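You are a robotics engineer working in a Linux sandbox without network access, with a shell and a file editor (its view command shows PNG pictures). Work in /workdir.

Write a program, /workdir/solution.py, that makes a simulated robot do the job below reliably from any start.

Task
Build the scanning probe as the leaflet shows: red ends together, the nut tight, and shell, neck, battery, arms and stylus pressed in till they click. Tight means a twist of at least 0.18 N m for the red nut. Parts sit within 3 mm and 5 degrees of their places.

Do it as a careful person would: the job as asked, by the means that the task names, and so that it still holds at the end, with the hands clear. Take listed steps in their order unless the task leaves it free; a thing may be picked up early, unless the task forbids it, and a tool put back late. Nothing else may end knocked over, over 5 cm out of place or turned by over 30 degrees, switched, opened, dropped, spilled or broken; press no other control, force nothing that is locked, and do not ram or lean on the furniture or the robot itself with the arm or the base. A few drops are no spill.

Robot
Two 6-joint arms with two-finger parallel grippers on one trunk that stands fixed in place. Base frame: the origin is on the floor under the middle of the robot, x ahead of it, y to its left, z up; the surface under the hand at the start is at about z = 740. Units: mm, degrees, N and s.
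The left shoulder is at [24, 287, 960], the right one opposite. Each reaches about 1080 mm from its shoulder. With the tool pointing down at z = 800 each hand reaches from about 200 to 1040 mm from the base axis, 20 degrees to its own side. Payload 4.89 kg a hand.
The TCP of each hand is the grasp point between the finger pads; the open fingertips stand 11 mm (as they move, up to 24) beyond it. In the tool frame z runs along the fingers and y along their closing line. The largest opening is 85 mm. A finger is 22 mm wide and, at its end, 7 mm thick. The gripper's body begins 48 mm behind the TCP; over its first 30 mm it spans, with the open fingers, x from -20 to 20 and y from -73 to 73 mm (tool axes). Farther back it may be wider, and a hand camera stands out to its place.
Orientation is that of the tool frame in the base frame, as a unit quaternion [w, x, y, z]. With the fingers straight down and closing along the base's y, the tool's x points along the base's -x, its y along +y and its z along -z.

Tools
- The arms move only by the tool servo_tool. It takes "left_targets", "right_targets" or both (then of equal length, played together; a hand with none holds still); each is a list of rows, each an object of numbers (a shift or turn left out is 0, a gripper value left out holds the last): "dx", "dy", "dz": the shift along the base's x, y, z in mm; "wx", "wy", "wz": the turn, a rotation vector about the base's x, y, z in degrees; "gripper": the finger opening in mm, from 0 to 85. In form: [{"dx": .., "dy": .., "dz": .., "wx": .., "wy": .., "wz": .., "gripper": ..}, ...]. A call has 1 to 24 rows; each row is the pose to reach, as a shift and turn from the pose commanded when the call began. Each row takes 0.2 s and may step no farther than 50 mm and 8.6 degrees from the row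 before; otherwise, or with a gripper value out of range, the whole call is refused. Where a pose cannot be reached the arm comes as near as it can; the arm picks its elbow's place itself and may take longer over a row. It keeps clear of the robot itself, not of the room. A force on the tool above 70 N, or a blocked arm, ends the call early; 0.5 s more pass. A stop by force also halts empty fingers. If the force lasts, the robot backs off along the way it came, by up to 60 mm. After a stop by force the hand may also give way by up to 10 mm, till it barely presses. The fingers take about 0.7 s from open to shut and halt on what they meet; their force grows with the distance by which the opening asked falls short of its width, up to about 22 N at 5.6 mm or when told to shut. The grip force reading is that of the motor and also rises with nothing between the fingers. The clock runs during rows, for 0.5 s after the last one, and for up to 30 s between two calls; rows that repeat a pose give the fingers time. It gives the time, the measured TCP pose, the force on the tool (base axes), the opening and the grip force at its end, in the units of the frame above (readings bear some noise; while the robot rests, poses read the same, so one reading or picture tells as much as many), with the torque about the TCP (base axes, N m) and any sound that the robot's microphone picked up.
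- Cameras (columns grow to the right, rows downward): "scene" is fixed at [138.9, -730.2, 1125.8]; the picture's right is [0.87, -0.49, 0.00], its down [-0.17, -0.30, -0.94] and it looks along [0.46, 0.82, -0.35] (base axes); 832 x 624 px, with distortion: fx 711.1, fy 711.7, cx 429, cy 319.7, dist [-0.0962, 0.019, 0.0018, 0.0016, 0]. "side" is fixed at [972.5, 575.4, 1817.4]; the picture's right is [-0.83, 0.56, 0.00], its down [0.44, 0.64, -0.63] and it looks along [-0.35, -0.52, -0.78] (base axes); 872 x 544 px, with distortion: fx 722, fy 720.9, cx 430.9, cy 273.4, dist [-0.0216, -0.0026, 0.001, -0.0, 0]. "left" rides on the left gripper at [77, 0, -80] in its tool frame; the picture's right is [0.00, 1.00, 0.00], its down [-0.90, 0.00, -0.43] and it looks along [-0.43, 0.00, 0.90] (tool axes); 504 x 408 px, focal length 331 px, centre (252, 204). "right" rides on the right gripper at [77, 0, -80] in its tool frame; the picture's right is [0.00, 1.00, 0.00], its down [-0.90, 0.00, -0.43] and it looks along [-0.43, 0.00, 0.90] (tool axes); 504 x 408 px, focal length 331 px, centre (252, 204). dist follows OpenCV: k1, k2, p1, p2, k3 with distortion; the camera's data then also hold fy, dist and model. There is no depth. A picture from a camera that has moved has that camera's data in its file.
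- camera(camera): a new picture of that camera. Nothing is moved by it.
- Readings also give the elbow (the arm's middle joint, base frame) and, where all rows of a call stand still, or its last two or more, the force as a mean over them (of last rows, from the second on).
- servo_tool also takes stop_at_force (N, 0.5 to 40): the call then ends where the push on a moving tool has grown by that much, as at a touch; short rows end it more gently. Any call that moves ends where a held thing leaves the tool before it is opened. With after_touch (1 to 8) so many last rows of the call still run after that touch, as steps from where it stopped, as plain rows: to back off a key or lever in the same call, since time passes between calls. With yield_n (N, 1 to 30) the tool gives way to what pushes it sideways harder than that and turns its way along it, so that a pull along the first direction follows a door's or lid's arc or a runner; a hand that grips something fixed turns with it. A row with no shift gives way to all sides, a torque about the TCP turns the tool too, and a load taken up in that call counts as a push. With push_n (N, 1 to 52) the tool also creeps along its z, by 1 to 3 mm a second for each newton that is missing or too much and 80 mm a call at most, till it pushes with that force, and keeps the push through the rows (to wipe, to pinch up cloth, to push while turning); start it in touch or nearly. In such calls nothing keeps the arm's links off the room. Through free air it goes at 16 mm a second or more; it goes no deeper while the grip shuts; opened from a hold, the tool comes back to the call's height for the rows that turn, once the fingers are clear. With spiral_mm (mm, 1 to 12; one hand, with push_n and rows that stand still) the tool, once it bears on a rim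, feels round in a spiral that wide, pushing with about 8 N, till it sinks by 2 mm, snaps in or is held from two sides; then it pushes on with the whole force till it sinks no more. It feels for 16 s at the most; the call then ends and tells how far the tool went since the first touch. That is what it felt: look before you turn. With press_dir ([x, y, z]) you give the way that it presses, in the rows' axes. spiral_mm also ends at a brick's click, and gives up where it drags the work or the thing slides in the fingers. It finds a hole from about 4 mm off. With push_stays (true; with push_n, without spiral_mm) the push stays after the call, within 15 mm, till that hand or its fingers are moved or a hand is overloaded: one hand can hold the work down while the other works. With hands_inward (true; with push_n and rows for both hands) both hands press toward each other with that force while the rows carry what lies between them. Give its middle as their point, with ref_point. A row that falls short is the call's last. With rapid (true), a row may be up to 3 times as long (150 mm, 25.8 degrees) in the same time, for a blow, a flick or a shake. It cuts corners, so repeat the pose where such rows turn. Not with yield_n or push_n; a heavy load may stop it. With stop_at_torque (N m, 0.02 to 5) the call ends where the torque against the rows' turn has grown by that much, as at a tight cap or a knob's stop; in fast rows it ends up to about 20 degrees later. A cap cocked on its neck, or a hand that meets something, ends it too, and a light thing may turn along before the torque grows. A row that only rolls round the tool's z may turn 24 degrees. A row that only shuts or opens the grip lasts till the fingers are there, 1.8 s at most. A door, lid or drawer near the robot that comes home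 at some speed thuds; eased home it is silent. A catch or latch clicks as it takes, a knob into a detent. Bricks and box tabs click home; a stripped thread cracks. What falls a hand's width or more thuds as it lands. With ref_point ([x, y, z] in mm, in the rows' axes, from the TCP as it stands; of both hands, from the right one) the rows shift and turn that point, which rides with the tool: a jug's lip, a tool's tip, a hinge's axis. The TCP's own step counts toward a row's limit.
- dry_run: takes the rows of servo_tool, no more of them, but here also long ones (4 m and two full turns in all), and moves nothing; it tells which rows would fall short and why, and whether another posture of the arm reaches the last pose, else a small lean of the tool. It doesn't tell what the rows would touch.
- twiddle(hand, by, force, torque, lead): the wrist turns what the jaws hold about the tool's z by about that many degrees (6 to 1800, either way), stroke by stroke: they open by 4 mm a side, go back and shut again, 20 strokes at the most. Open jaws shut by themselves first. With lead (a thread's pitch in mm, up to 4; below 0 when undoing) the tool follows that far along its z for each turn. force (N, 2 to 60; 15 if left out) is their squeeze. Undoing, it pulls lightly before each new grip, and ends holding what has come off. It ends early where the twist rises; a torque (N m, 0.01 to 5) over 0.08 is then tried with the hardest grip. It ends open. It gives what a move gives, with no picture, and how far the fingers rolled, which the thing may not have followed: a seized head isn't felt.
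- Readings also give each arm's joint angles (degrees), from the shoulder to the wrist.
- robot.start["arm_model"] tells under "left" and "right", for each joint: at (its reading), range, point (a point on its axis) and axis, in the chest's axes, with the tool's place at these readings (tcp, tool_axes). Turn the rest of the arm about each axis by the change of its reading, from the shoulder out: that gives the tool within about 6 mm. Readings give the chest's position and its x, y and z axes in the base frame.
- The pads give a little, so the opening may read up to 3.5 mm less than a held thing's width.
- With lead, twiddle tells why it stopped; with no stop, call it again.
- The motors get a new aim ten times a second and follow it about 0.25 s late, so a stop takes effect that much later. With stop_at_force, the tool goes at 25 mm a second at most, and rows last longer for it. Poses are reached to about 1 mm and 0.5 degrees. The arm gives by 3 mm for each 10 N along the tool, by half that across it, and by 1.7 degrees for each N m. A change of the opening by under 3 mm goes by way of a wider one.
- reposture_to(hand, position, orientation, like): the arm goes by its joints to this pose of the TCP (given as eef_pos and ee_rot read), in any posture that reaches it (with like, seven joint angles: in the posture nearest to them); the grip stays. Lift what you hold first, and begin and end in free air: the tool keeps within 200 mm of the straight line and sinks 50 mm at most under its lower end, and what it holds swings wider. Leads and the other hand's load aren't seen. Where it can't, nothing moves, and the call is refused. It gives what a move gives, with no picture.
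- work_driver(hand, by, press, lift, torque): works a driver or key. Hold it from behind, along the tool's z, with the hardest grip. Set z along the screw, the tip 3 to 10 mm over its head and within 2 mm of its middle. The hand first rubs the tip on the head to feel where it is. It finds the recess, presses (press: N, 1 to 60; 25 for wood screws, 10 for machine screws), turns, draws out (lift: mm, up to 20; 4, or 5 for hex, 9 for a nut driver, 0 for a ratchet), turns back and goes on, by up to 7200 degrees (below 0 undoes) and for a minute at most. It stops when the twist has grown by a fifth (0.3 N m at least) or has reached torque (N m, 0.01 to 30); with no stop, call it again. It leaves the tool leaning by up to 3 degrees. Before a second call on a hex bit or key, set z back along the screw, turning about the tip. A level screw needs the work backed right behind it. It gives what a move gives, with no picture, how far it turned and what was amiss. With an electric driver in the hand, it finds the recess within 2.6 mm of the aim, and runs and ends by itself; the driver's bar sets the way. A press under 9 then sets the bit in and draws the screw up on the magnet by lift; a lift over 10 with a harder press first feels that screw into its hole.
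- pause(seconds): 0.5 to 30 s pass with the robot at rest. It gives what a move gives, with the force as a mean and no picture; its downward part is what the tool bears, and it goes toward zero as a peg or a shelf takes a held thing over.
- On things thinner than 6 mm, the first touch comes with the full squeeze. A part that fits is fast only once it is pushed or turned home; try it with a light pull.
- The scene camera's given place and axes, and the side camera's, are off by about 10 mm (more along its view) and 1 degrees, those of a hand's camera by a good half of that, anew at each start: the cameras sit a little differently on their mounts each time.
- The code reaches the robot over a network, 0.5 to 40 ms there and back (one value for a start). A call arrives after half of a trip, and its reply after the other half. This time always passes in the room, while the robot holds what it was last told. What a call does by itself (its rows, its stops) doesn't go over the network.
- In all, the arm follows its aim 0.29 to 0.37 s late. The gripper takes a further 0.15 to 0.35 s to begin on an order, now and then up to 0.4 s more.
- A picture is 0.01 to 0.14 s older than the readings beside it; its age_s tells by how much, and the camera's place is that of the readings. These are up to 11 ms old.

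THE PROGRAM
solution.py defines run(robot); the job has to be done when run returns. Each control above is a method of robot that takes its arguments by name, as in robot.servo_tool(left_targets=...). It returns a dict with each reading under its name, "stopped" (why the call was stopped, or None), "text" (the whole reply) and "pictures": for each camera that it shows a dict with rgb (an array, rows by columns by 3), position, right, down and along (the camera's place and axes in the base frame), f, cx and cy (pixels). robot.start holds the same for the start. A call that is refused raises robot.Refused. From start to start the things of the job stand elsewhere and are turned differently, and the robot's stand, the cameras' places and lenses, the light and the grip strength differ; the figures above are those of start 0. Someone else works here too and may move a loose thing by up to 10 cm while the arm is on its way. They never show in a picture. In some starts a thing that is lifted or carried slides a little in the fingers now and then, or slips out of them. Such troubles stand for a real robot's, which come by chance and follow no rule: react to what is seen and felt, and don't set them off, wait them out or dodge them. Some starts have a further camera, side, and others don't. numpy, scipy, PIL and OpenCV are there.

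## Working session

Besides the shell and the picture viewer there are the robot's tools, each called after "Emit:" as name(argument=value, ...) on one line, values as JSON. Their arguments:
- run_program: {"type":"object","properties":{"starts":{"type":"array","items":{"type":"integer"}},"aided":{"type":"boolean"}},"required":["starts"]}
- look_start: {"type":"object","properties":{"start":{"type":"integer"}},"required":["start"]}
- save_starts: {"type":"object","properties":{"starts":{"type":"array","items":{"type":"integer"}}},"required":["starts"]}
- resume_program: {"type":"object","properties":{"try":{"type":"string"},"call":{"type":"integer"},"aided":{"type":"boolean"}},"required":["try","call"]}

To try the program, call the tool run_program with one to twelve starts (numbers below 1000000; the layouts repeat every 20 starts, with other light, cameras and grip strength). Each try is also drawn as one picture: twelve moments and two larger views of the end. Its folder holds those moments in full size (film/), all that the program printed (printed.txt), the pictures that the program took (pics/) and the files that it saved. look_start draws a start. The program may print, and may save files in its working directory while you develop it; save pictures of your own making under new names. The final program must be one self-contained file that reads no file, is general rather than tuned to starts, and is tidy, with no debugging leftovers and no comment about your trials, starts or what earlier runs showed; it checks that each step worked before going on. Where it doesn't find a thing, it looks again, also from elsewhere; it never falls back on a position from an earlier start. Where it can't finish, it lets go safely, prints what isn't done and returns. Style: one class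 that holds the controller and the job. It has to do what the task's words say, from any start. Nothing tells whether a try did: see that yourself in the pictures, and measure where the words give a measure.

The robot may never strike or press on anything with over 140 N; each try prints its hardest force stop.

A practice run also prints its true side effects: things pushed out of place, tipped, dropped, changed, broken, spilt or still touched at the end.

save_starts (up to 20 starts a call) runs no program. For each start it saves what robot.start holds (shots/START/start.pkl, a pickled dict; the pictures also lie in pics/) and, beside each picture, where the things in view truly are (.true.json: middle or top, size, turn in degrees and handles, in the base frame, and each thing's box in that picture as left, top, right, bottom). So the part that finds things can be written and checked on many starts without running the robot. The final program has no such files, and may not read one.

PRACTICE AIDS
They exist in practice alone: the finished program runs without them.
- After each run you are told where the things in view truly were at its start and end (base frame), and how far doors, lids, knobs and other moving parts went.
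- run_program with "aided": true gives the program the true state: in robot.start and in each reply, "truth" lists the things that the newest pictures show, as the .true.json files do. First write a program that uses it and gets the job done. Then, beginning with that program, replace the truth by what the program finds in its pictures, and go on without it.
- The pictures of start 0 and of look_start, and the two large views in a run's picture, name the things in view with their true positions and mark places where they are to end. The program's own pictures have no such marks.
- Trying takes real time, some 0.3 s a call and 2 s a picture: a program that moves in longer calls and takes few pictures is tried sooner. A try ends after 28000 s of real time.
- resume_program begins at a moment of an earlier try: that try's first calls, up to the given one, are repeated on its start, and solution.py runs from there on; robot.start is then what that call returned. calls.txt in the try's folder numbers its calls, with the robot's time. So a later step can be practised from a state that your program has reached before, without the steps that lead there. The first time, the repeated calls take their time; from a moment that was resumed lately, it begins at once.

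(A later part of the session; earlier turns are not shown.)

View /tmp/m_scene.png

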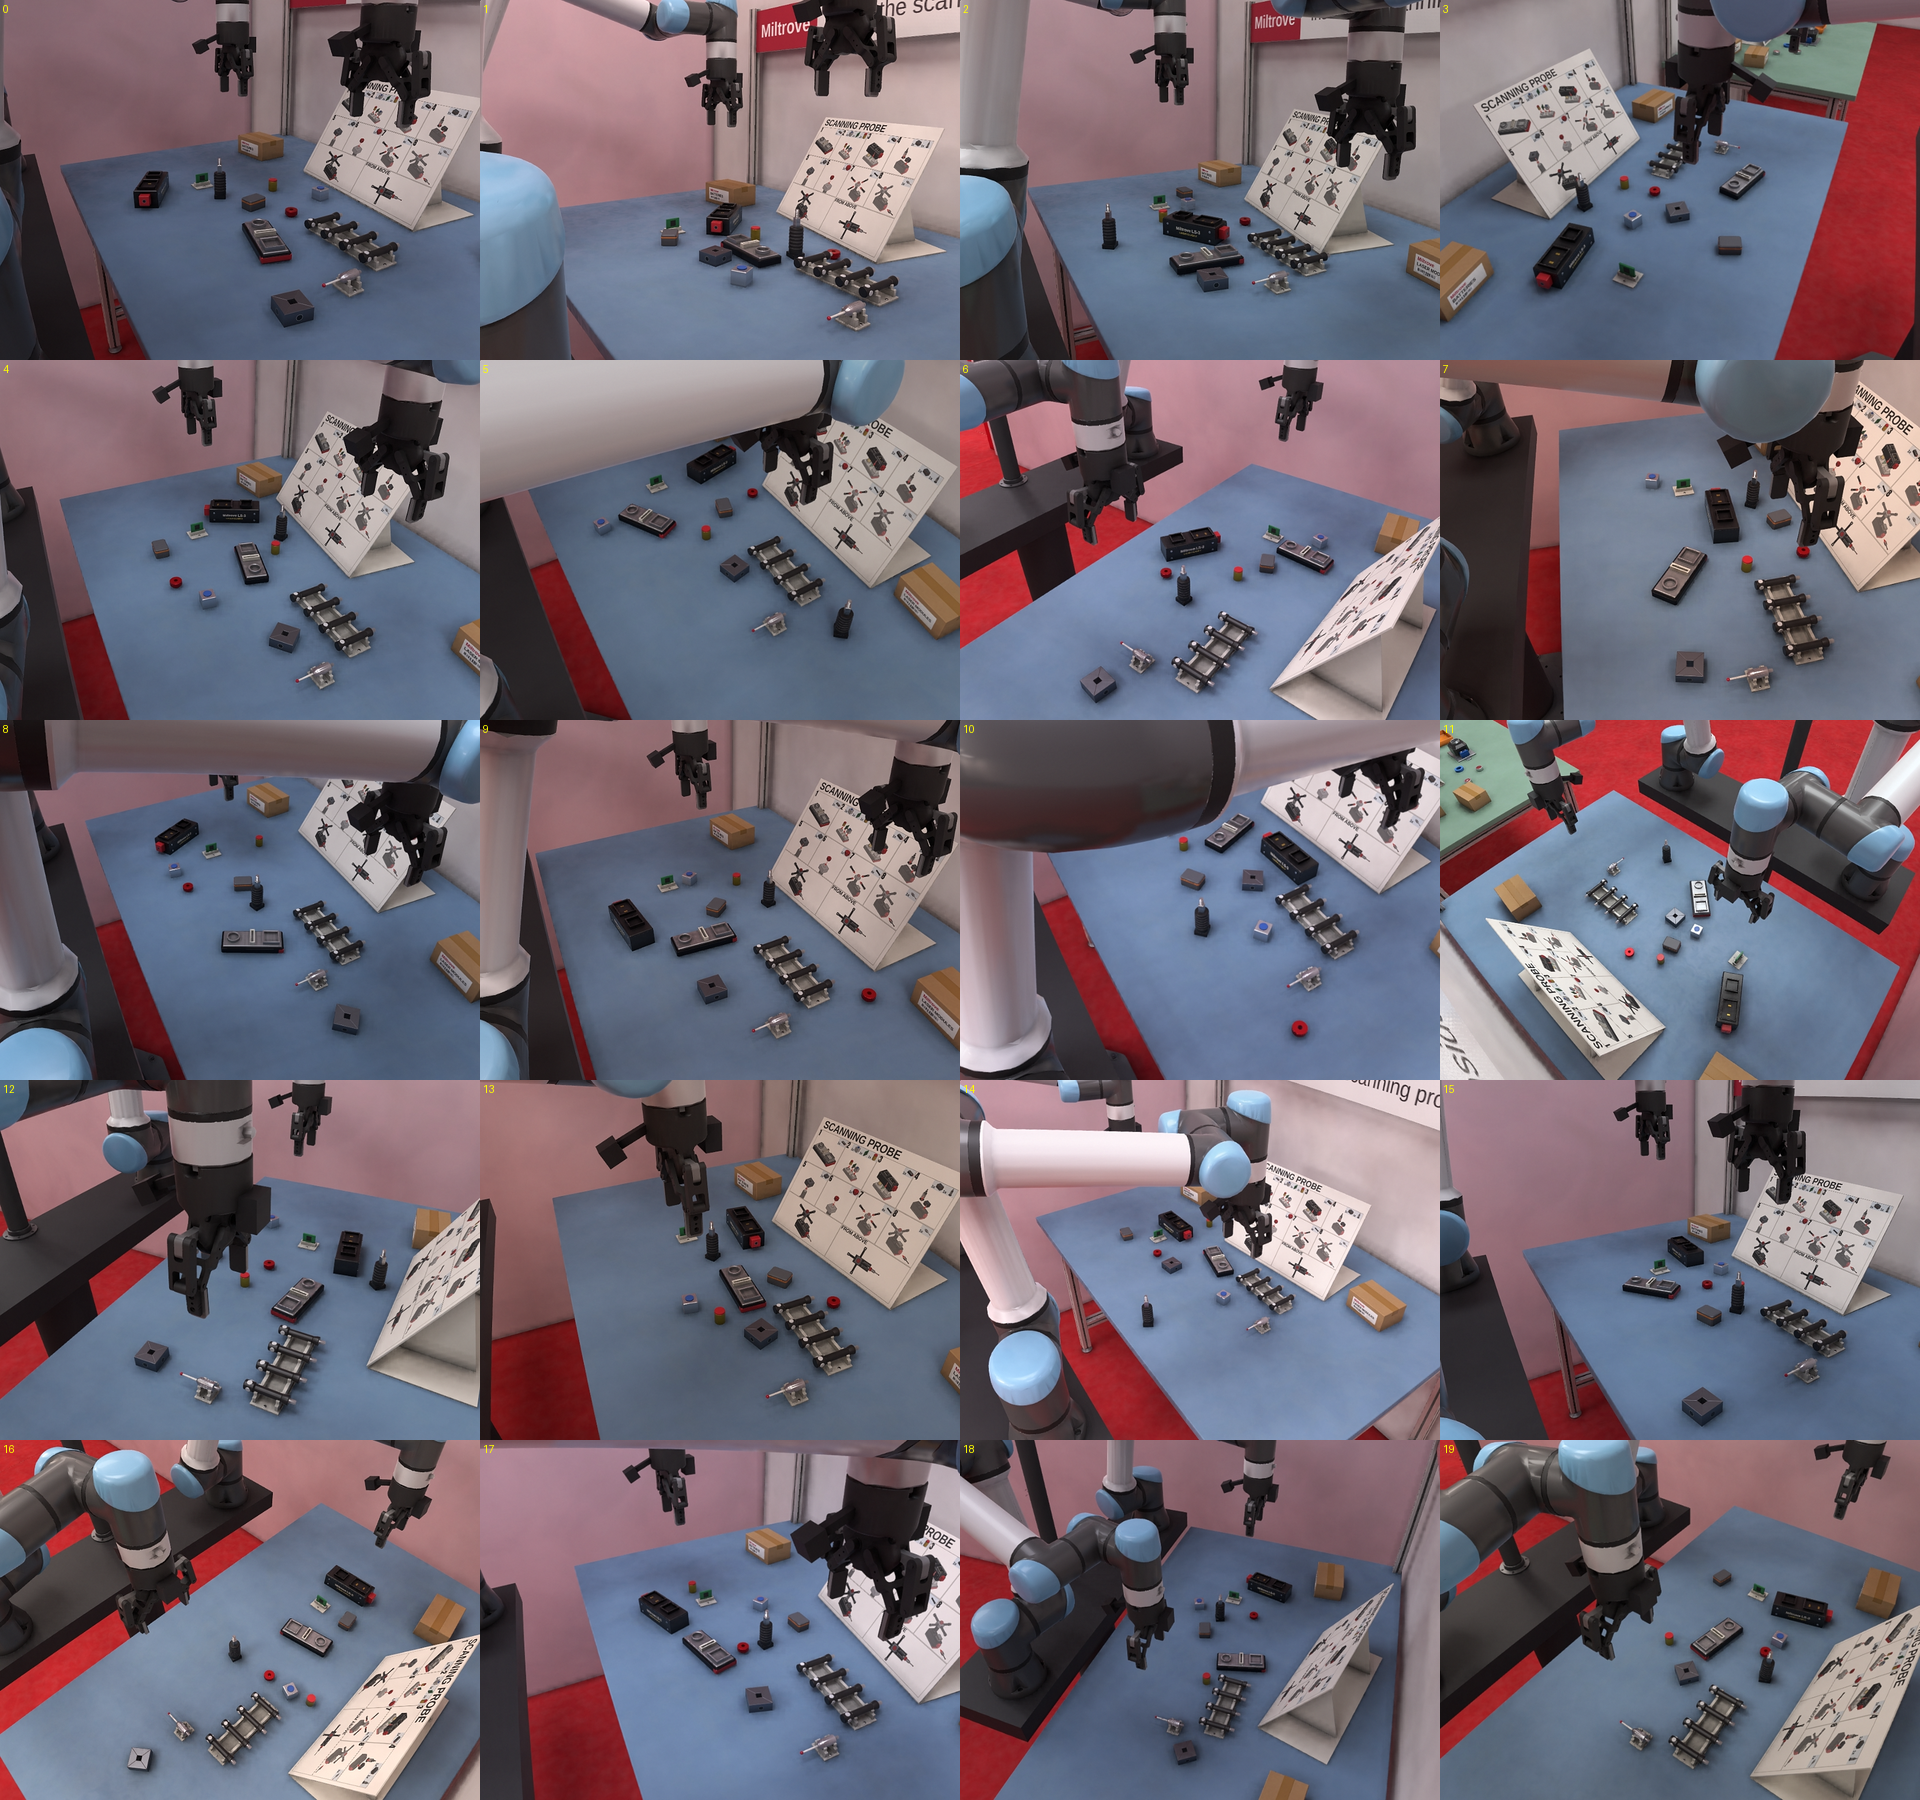

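View /tmp/m_left.png

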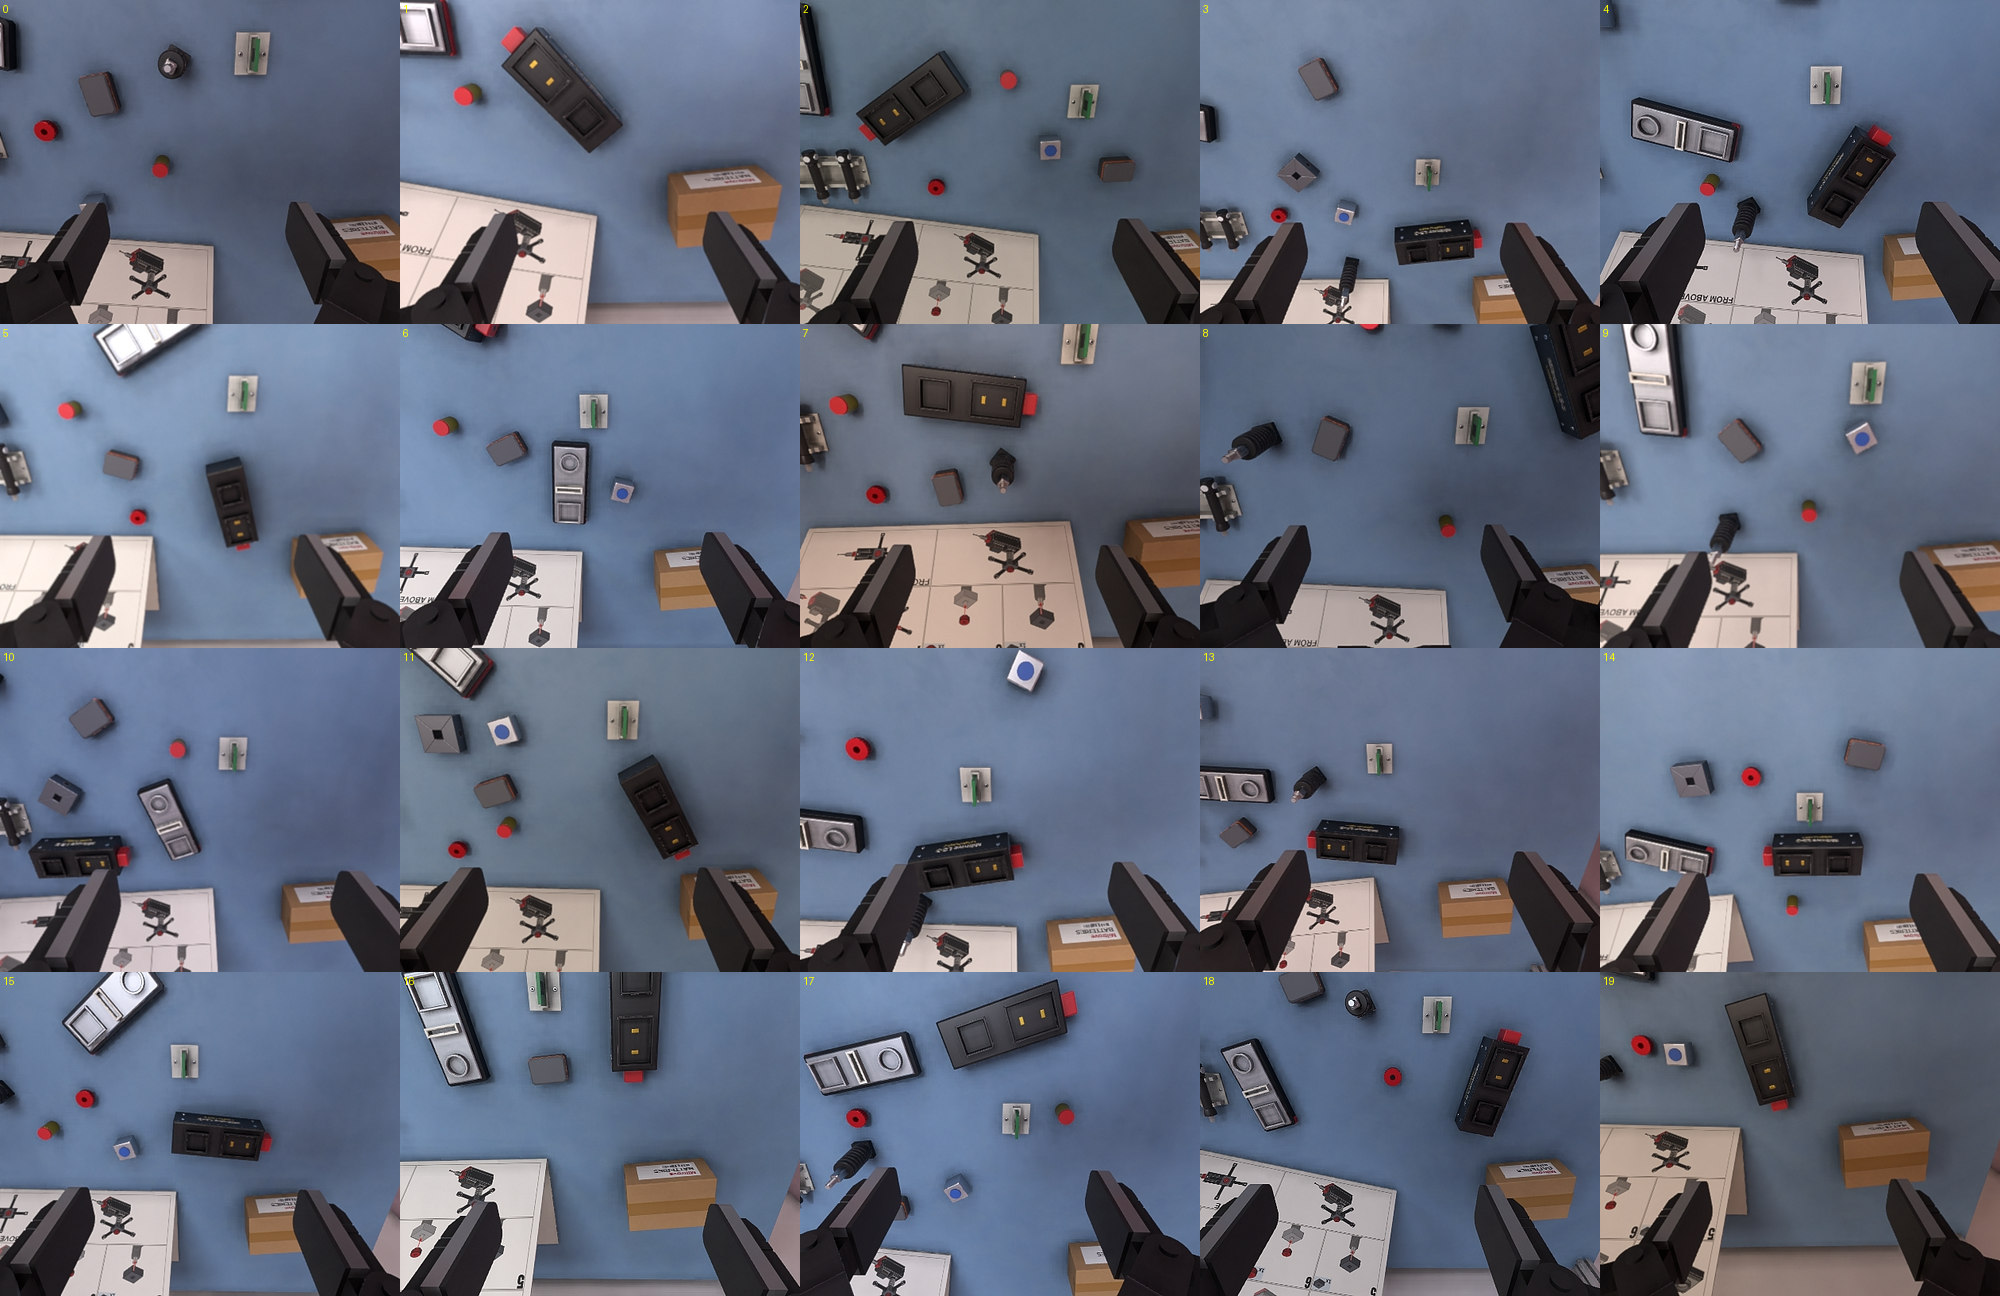

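```bash
mkdir -p /workdir/dev; cd /workdir; cat > dev/exlib.py <<'E'
import numpy as np, time, pickle
from scipy.spatial.transform import Rotation as Rot
from PIL import Image
DOWN=np.diag([-1.,1,-1])
def Rz(a): return Rot.from_euler('z',a,degrees=True).as_matrix()
def Ry(a): return Rot.from_euler('y',a,degrees=True).as_matrix()
def Rx(a): return Rot.from_euler('x',a,degrees=True).as_matrix()
CAMP=np.array([77.,0,-80]); CAMA=np.array([-0.4294,0,0.9031])
class X:
    def __init__(s,robot):
        s.r=robot; s.last=robot.start; s.n=0
        s.cmd={h:s.pose(h) for h in('left','right')}
    def pose(s,h):
        q=s.last[h+'_ee_rot']; return np.array(s.last[h+'_eef_pos'],float),Rot.from_quat([q[1],q[2],q[3],q[0]]).as_matrix()
    def go(s,h,p=None,R=None,g=None,step=45,astep=8,hold=0,**kw):
        p0,R0=s.cmd[h]
        p=p0 if p is None else np.array(p,float); R=R0 if R is None else R
        w=Rot.from_matrix(R@R0.T).as_rotvec(degrees=True); d=p-p0
        n=max(1,int(np.ceil(max(np.linalg.norm(d)/step,np.linalg.norm(w)/astep))))
        k=0
        while k<n:
            m=min(24-hold,n-k); rows=[]
            for i in list(range(1,m+1))+[m]*hold:
                v=d*i/n; u=w*i/n
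                row=dict(dx=v[0],dy=v[1],dz=v[2],wx=u[0],wy=u[1],wz=u[2]); row={a:float(b) for a,b in row.items()}
                if g is not None: row['gripper']=g
                rows.append(row)
            t=time.time(); s.last=s.r.servo_tool(**{h+'_targets':rows},**kw); k+=m
            if s.last['stopped']:
                print('STOP',s.last['stopped']); s.cmd[h]=s.pose(h); return s.last
        s.cmd[h]=(p,R)
        return s.last
    def pic(s,h,name):
        r=s.r.camera(camera=h); P=r['pictures'][h]
        Image.fromarray(P['rgb']).save(name+'.png')
        pickle.dump((P,{k:v for k,v in s.last.items() if k!='pictures'}),open(name+'.pkl','wb')); return P
    def look(s,h,target,R,dist,name,g=None):
        c=np.array(target,float)-dist*(R@CAMA)
        s.go(h,c-R@CAMP,R,g=g); return s.pic(h,name)
E
cat > solution.py <<'E'
import sys; sys.path.insert(0,'/workdir/dev')
E
cat dev/exlib.py > solution.py; cat >> solution.py <<'E'
def run(robot):
    x=X(robot)
    print([a for a in dir(robot) if not a.startswith('_')])
    t=time.time(); r=x.go('left',[600,350,1000]); print(time.time()-t, r['text'], list(r), list(r['pictures']))
    t=time.time(); r=robot.camera(camera='left'); print(time.time()-t, r['text'], list(r))
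    c=np.array([905,-57,873.]); u=Rz(-5)@np.array([0,1.,0]); v=Rz(-5)@np.array([0.56,0,0.83])
    R=Rz(-5)@Ry(-31)@DOWN
    x.go('right',[650,-200,1000],R)
    x.look('right',c-v*40,R,330,'leaf_all')
    for j,b in enumerate((70,-15,-110)):
        for i,a in enumerate((150,50,-50,-150)):
            x.look('right',c+u*a+v*(b-10),R,165,f'leaf_{j}{i}')
    print(x.last['text'])
E
```

```text
(no output)
```

Emit:
run_program(starts=[0])

```text
start 0: the program ran to its end; ended at 29 s after 29 calls; force stops 0; side effects: none; picture: runs/002_start0/film.png
truly, at the start (base frame, mm): scanner base middle [513.0, -147.0, 755.0], turned -105.0 degrees; laser module middle [684.0, 84.0, 755.0], turned 137.0 degrees; camera module middle [753.0, -20.0, 755.0], turned -173.0 degrees; circuit board middle [540.0, 202.0, 759.0], turned -90.0 degrees; target hub middle [435.0, -341.0, 751.0], turned 171.0 degrees; scanner shell middle [400.0, 189.0, 765.0], turned -120.0 degrees; scanner neck middle [547.0, 110.0, 790.0], turned 60.0 degrees; grey battery middle [585.0, 15.0, 753.0], turned 10.0 degrees; red nut middle [633.0, -66.0, 748.0], turned -150.0 degrees; probe stylus middle [534.0, -336.0, 764.0], turned -90.0 degrees; target arm middle [652.0, -155.0, 763.0], turned -90.0 degrees; target arm middle [652.0, -205.0, 763.0], turned -90.0 degrees; target arm middle [652.0, -256.0, 763.0], turned -90.0 degrees; target arm middle [652.0, -306.0, 763.0], turned -90.0 degrees; module carton middle [850.0, -470.0, 770.0], turned -95.0 degrees; scanner leaflet middle [916.0, -57.0, 873.0], turned -95.0 degrees
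truly, at the end (base frame, mm): scanner base middle [513.0, -147.0, 755.0], turned -105.0 degrees; laser module middle [684.0, 84.0, 755.0], turned 137.0 degrees; camera module middle [753.0, -20.0, 755.0], turned -173.0 degrees; circuit board middle [540.0, 202.0, 759.0], turned -90.0 degrees; target hub middle [435.0, -341.0, 751.0], turned 171.0 degrees; scanner shell middle [400.0, 189.0, 765.0], turned -120.0 degrees; scanner neck middle [547.0, 110.0, 790.0], turned 60.0 degrees; grey battery middle [585.0, 15.0, 753.0], turned 10.0 degrees; red nut middle [633.0, -66.0, 748.0], turned -150.0 degrees; probe stylus middle [534.0, -336.0, 764.0], turned -90.0 degrees; target arm middle [652.0, -155.0, 763.0], turned -90.0 degrees; target arm middle [652.0, -205.0, 763.0], turned -90.0 degrees; target arm middle [652.0, -256.0, 763.0], turned -90.0 degrees; target arm middle [652.0, -306.0, 763.0], turned -90.0 degrees; scanner leaflet middle [916.0, -57.0, 873.0], turned -95.0 degrees; module carton middle [850.0, -470.0, 770.0], turned -95.0 degrees
['Refused', 'start']
1.5737359523773193 time: 1.8
left_eef_pos: [598.8, 350.3, 1000.5]
left_ee_rot: [0.001, 0.001, 1.0, -0.002]
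left_ft_force: [-0.4, 0.5, 1.5]
left_ft_torque: [-0.01, -0.04, -0.01]
left_width: 85.2
left_gripper_force: 0.1
left_joint angles: [-7.0, 8.1, 0.0, 102.6, 110.7, 89.8, -7.1]
left_elbow: [116.5, 419.9, 1384.0]
right_eef_pos: [602.0, -311.6, 1009.0]
right_ee_rot: [0.0, 0.0, 1.0, 0.0]
right_ft_force: [-0.7, -0.2, 0.6]
right_ft_torque: [-0.01, 0.04, 0.03]
right_width: 85.3
right_gripper_force: 0.1
right_joint angles: [-2.7, 8.9, 0.0, 100.2, 109.2, 90.0, -2.7]
right_elbow: [125.2, -416.3, 1379.4]
left joints allow a turn about the tool's z of: [160.0, -180.0]
chest position: [0.2, 0.2, 960.1]
chest axes: [[1.0, 0.0001, 0.0], [-0.0001, 1.0, 0.0], [0.0, 0.0, 1.0]] ['stopped', 'text', 'time', 'left_eef_pos', 'left_ee_rot', 'left_ft_force', 'left_ft_torque', 'left_width', 'left_gripper_force', 'left_joint angles', 'left_elbow', 'right_eef_pos', 'right_ee_rot', 'right_ft_force', 'right_ft_torque', 'right_width', 'right_gripper_force', 'right_joint angles', 'right_elbow', "left joints allow a turn about the tool's z of", 'chest position', 'chest axes', 'pictures'] []
1.0501220226287842 taken ['stopped', 'text', 'taken', 'pictures']
time: 29.4
left_eef_pos: [599.1, 350.0, 1000.2]
left_ee_rot: [0.0, 0.001, 1.0, 0.0]
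left_ft_force: [0.6, -0.2, 0.8]
left_ft_torque: [0.0, 0.01, 0.02]
left_width: 85.2
left_gripper_force: 0.1
left_joint angles: [-6.9, 8.1, 0.0, 102.6, 110.7, 90.0, -6.9]
left_elbow: [121.8, 417.4, 1382.9]
right_eef_pos: [787.3, -201.8, 835.9]
right_ee_rot: [0.267, 0.042, 0.963, -0.01]
right_ft_force: [-0.1, -0.1, -0.3]
right_ft_torque: [0.02, -0.03, -0.03]
right_width: 85.3
right_gripper_force: 0.0
right_joint angles: [8.7, 41.0, 0.0, 96.3, 167.6, 96.9, 11.9]
right_elbow: [330.9, -372.1, 1283.3]
right joints allow a turn about the tool's z of: [160.0, -180.0]
chest position: [0.2, 0.1, 960.1]
chest axes: [[1.0, -0.0001, 0.0], [0.0001, 1.0, 0.0001], [0.0, -0.0001, 1.0]]
```

```bash
cd /workdir; ls runs/002_start0 runs/002_start0/pics | head -80; cat runs/002_start0/calls.txt | head; cat > dev/mont.py <<'E'
import sys
from PIL import Image, ImageDraw
# mont.py out ncol scale rot files...
out,nc,sc,rot=sys.argv[1],int(sys.argv[2]),float(sys.argv[3]),int(sys.argv[4]); fs=sys.argv[5:]
ims=[Image.open(f).convert('RGB').rotate(rot) for f in fs]
w,h=int(max(i.width for i in ims)*sc),int(max(i.height for i in ims)*sc)
im=Image.new('RGB',(w*nc,h*((len(ims)+nc-1)//nc))); d=ImageDraw.Draw(im)
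for k,i in enumerate(ims):
    im.paste(i.resize((int(i.width*sc),int(i.height*sc)),Image.LANCZOS),((k%nc)*w,(k//nc)*h)); d.text(((k%nc)*w+3,(k//nc)*h+3),fs[k].split('/')[-1],fill='yellow')
im.save(out)
E
cd runs/002_start0; python3 ../../dev/mont.py /tmp/m.png 4 1 180 leaf_0?.png leaf_1?.png leaf_2?.png
```

```text
runs/002_start0:
calls.txt
film
film.png
leaf_00.pkl
leaf_00.png
leaf_01.pkl
leaf_01.png
leaf_02.pkl
leaf_02.png
leaf_03.pkl
leaf_03.png
leaf_10.pkl
leaf_10.png
leaf_11.pkl
leaf_11.png
leaf_12.pkl
leaf_12.png
leaf_13.pkl
leaf_13.png
leaf_20.pkl
leaf_20.png
leaf_21.pkl
leaf_21.png
leaf_22.pkl
leaf_22.png
leaf_23.pkl
leaf_23.png
leaf_all.pkl
leaf_all.png
pics
printed.txt
solution.py

runs/002_start0/pics:
000_left.json
000_left.png
000_right.json
000_right.png
000_scene.json
000_scene.png
000_side.json
000_side.png
002_left.json
002_left.png
005_right.json
005_right.png
008_right.json
008_right.png
010_right.json
010_right.png
012_right.json
012_right.png
015_right.json
015_right.png
017_right.json
017_right.png
020_right.json
020_right.png
022_right.json
022_right.png
024_right.json
024_right.png
027_right.json
027_right.png
029_right.json
029_right.png
031_right.json
031_right.png
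034_right.json
034_right.png
1 1.8 s servo_tool
2 1.8 s camera
3 3.3 s servo_tool
4 4.7 s servo_tool
5 4.7 s camera
6 6.9 s servo_tool
7 6.9 s camera
8 8.5 s servo_tool
9 8.5 s camera
10 10.0 s servo_tool
```

View /tmp/m.png

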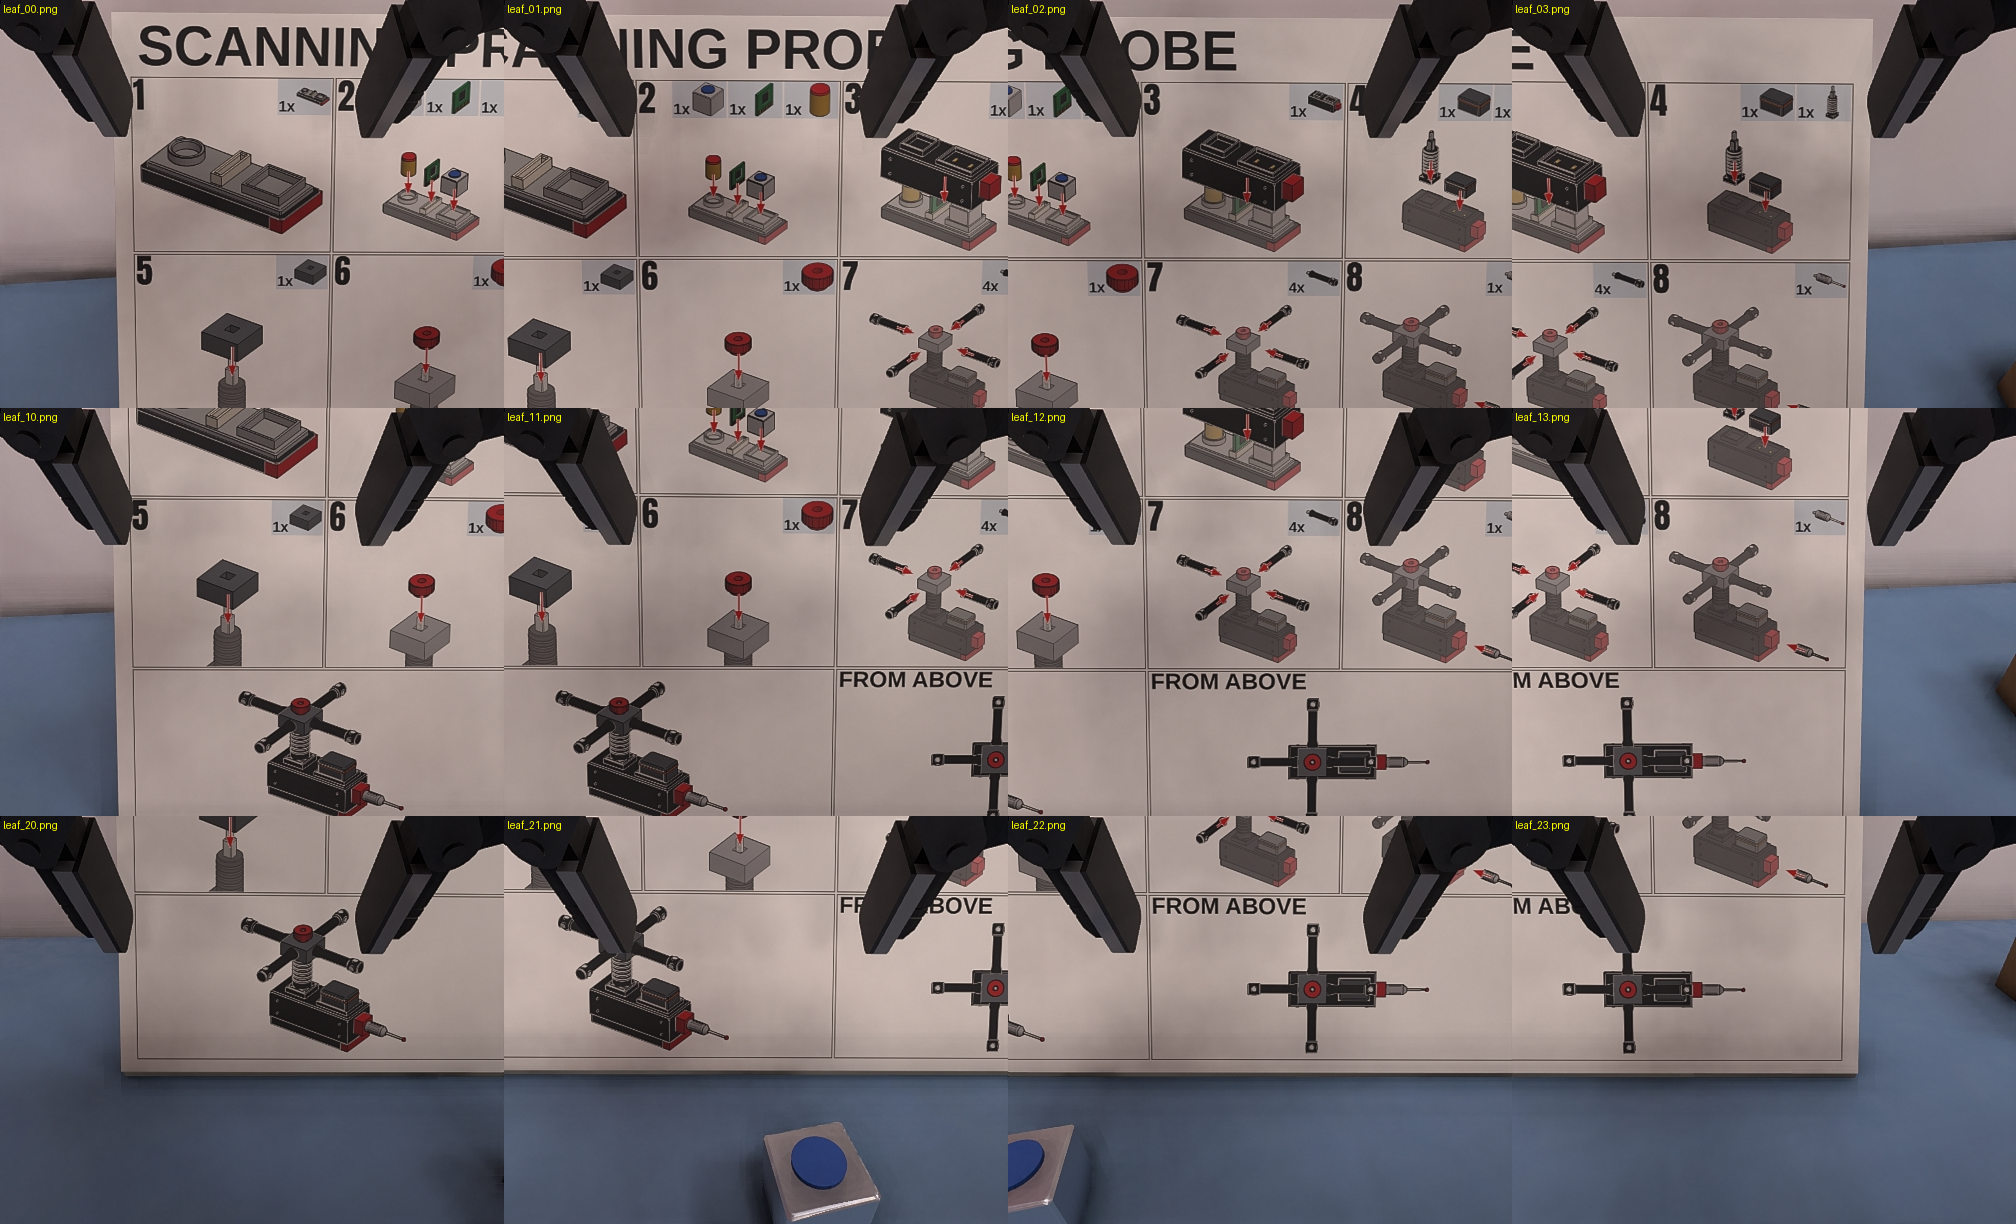

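```bash
cd /workdir; cat dev/exlib.py > solution.py; cat >> solution.py <<'E'
def run(robot):
    x=X(robot)
    L=[('shell',[400,189,770],-120,170),('board',[540,202,760],-90,125),('neck',[547,110,800],60,170),('laser',[684,84,755],0,125),('battery',[585,15,753],10,125),('nut',[633,-66,748],0,120),('cam',[753,-20,755],7,125)]
    def seq(h,L):
      for name,c,yaw,d in L:
        c=np.array(c,float)
        y=(yaw+45)%90-45
        for k,(dy,tilt) in enumerate(((0,25.4),(0,-25),(90,-25),(-90,-25),(-45,0))):
            if name in('laser','nut','cam') and k in(2,3): continue
            R=Rz(y+dy)@Ry(tilt)@DOWN
            dd=d+(25 if k==0 else 0)+(25 if name in('neck','shell') else 0)
            p=c-dd*(R@CAMA)-R@CAMP
            q=x.cmd[h][0].copy(); q[2]=max(q[2],900); x.go(h,q)
            x.go(h,[p[0],p[1],max(900,p[2])],R)
            x.go(h,p,R,hold=2,stop_at_force=None) if False else x.go(h,p,R,hold=2)
            x.pic(h,f'{name}_{k}')
    x.go('right',[600,-450,1050])
    seq('left',L)
    x.go('left',[600,0,1000],DOWN); x.go('left',[550,450,1050],DOWN)
    seq('right',[('base',[513,-147,760],-105,160),('hub',[435,-341,751],171,125),('stylus',[534,-336,764],0,135),('arm',[652,-306,763],0,135)])
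E
```

```text
(no output)
```

Emit:
run_program(starts=[0])

```text
start 0: the program ran to its end; ended at 269 s after 199 calls; force stops 0; side effects: none; picture: runs/003_start0/film.png
truly, at the start (base frame, mm): scanner base middle [513.0, -147.0, 755.0], turned -105.0 degrees; laser module middle [684.0, 84.0, 755.0], turned 137.0 degrees; camera module middle [753.0, -20.0, 755.0], turned -173.0 degrees; circuit board middle [540.0, 202.0, 759.0], turned -90.0 degrees; target hub middle [435.0, -341.0, 751.0], turned 171.0 degrees; scanner shell middle [400.0, 189.0, 765.0], turned -120.0 degrees; scanner neck middle [547.0, 110.0, 790.0], turned 60.0 degrees; grey battery middle [585.0, 15.0, 753.0], turned 10.0 degrees; red nut middle [633.0, -66.0, 748.0], turned -150.0 degrees; probe stylus middle [534.0, -336.0, 764.0], turned -90.0 degrees; target arm middle [652.0, -155.0, 763.0], turned -90.0 degrees; target arm middle [652.0, -205.0, 763.0], turned -90.0 degrees; target arm middle [652.0, -256.0, 763.0], turned -90.0 degrees; target arm middle [652.0, -306.0, 763.0], turned -90.0 degrees; module carton middle [850.0, -470.0, 770.0], turned -95.0 degrees; scanner leaflet middle [916.0, -57.0, 873.0], turned -95.0 degrees
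truly, at the end (base frame, mm): scanner base middle [513.0, -147.0, 755.0], turned -105.0 degrees; laser module middle [684.0, 84.0, 755.0], turned 137.0 degrees; camera module middle [753.0, -20.0, 755.0], turned -173.0 degrees; circuit board middle [540.0, 202.0, 759.0], turned -90.0 degrees; target hub middle [435.0, -341.0, 751.0], turned 171.0 degrees; scanner shell middle [400.0, 189.0, 765.0], turned -120.0 degrees; scanner neck middle [547.0, 110.0, 790.0], turned 60.0 degrees; grey battery middle [585.0, 15.0, 753.0], turned 10.0 degrees; red nut middle [633.0, -66.0, 748.0], turned -150.0 degrees; probe stylus middle [534.0, -336.0, 764.0], turned -90.0 degrees; target arm middle [652.0, -155.0, 763.0], turned -90.0 degrees; target arm middle [652.0, -205.0, 763.0], turned -90.0 degrees; target arm middle [652.0, -256.0, 763.0], turned -90.0 degrees; target arm middle [652.0, -306.0, 763.0], turned -90.0 degrees; scanner leaflet middle [916.0, -57.0, 873.0], turned -95.0 degrees; battery carton middle [830.0, 380.0, 770.0], turned -84.0 degrees
```

```bash
cd /workdir/runs/003_start0; cat > ../../dev/mont2.py <<'E'
import sys, numpy as np
from PIL import Image, ImageDraw
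# mont2.py out ncol scale crop gamma files...   (centre crop, rotated 180)
out,nc,sc,cr,gm=sys.argv[1],int(sys.argv[2]),float(sys.argv[3]),int(sys.argv[4]),float(sys.argv[5]); fs=sys.argv[6:]
ims=[Image.open(f).convert('RGB').rotate(180) for f in fs]
ims=[i.crop((252-cr,204-min(cr,204),252+cr,204+min(cr,204))) for i in ims]
ims=[Image.fromarray((255*(np.asarray(i)/255)**gm).astype('uint8')) for i in ims]
w,h=int(ims[0].width*sc),int(ims[0].height*sc)
im=Image.new('RGB',(w*nc,h*((len(ims)+nc-1)//nc))); d=ImageDraw.Draw(im)
for k,i in enumerate(ims):
    im.paste(i.resize((w,h),Image.LANCZOS),((k%nc)*w,(k//nc)*h)); d.text(((k%nc)*w+3,(k//nc)*h+3),fs[k].split('/')[-1],fill='yellow')
im.save(out)
E
python3 ../../dev/mont2.py /tmp/m.png 3 1.6 190 0.6 base_[0123].png shell_[01234].png;  python3 ../../dev/mont2.py /tmp/m2.png 5 1.8 110 0.6 board_?.png neck_?.png hub_?.png  battery_?.png;
```

```text
(no output)
```

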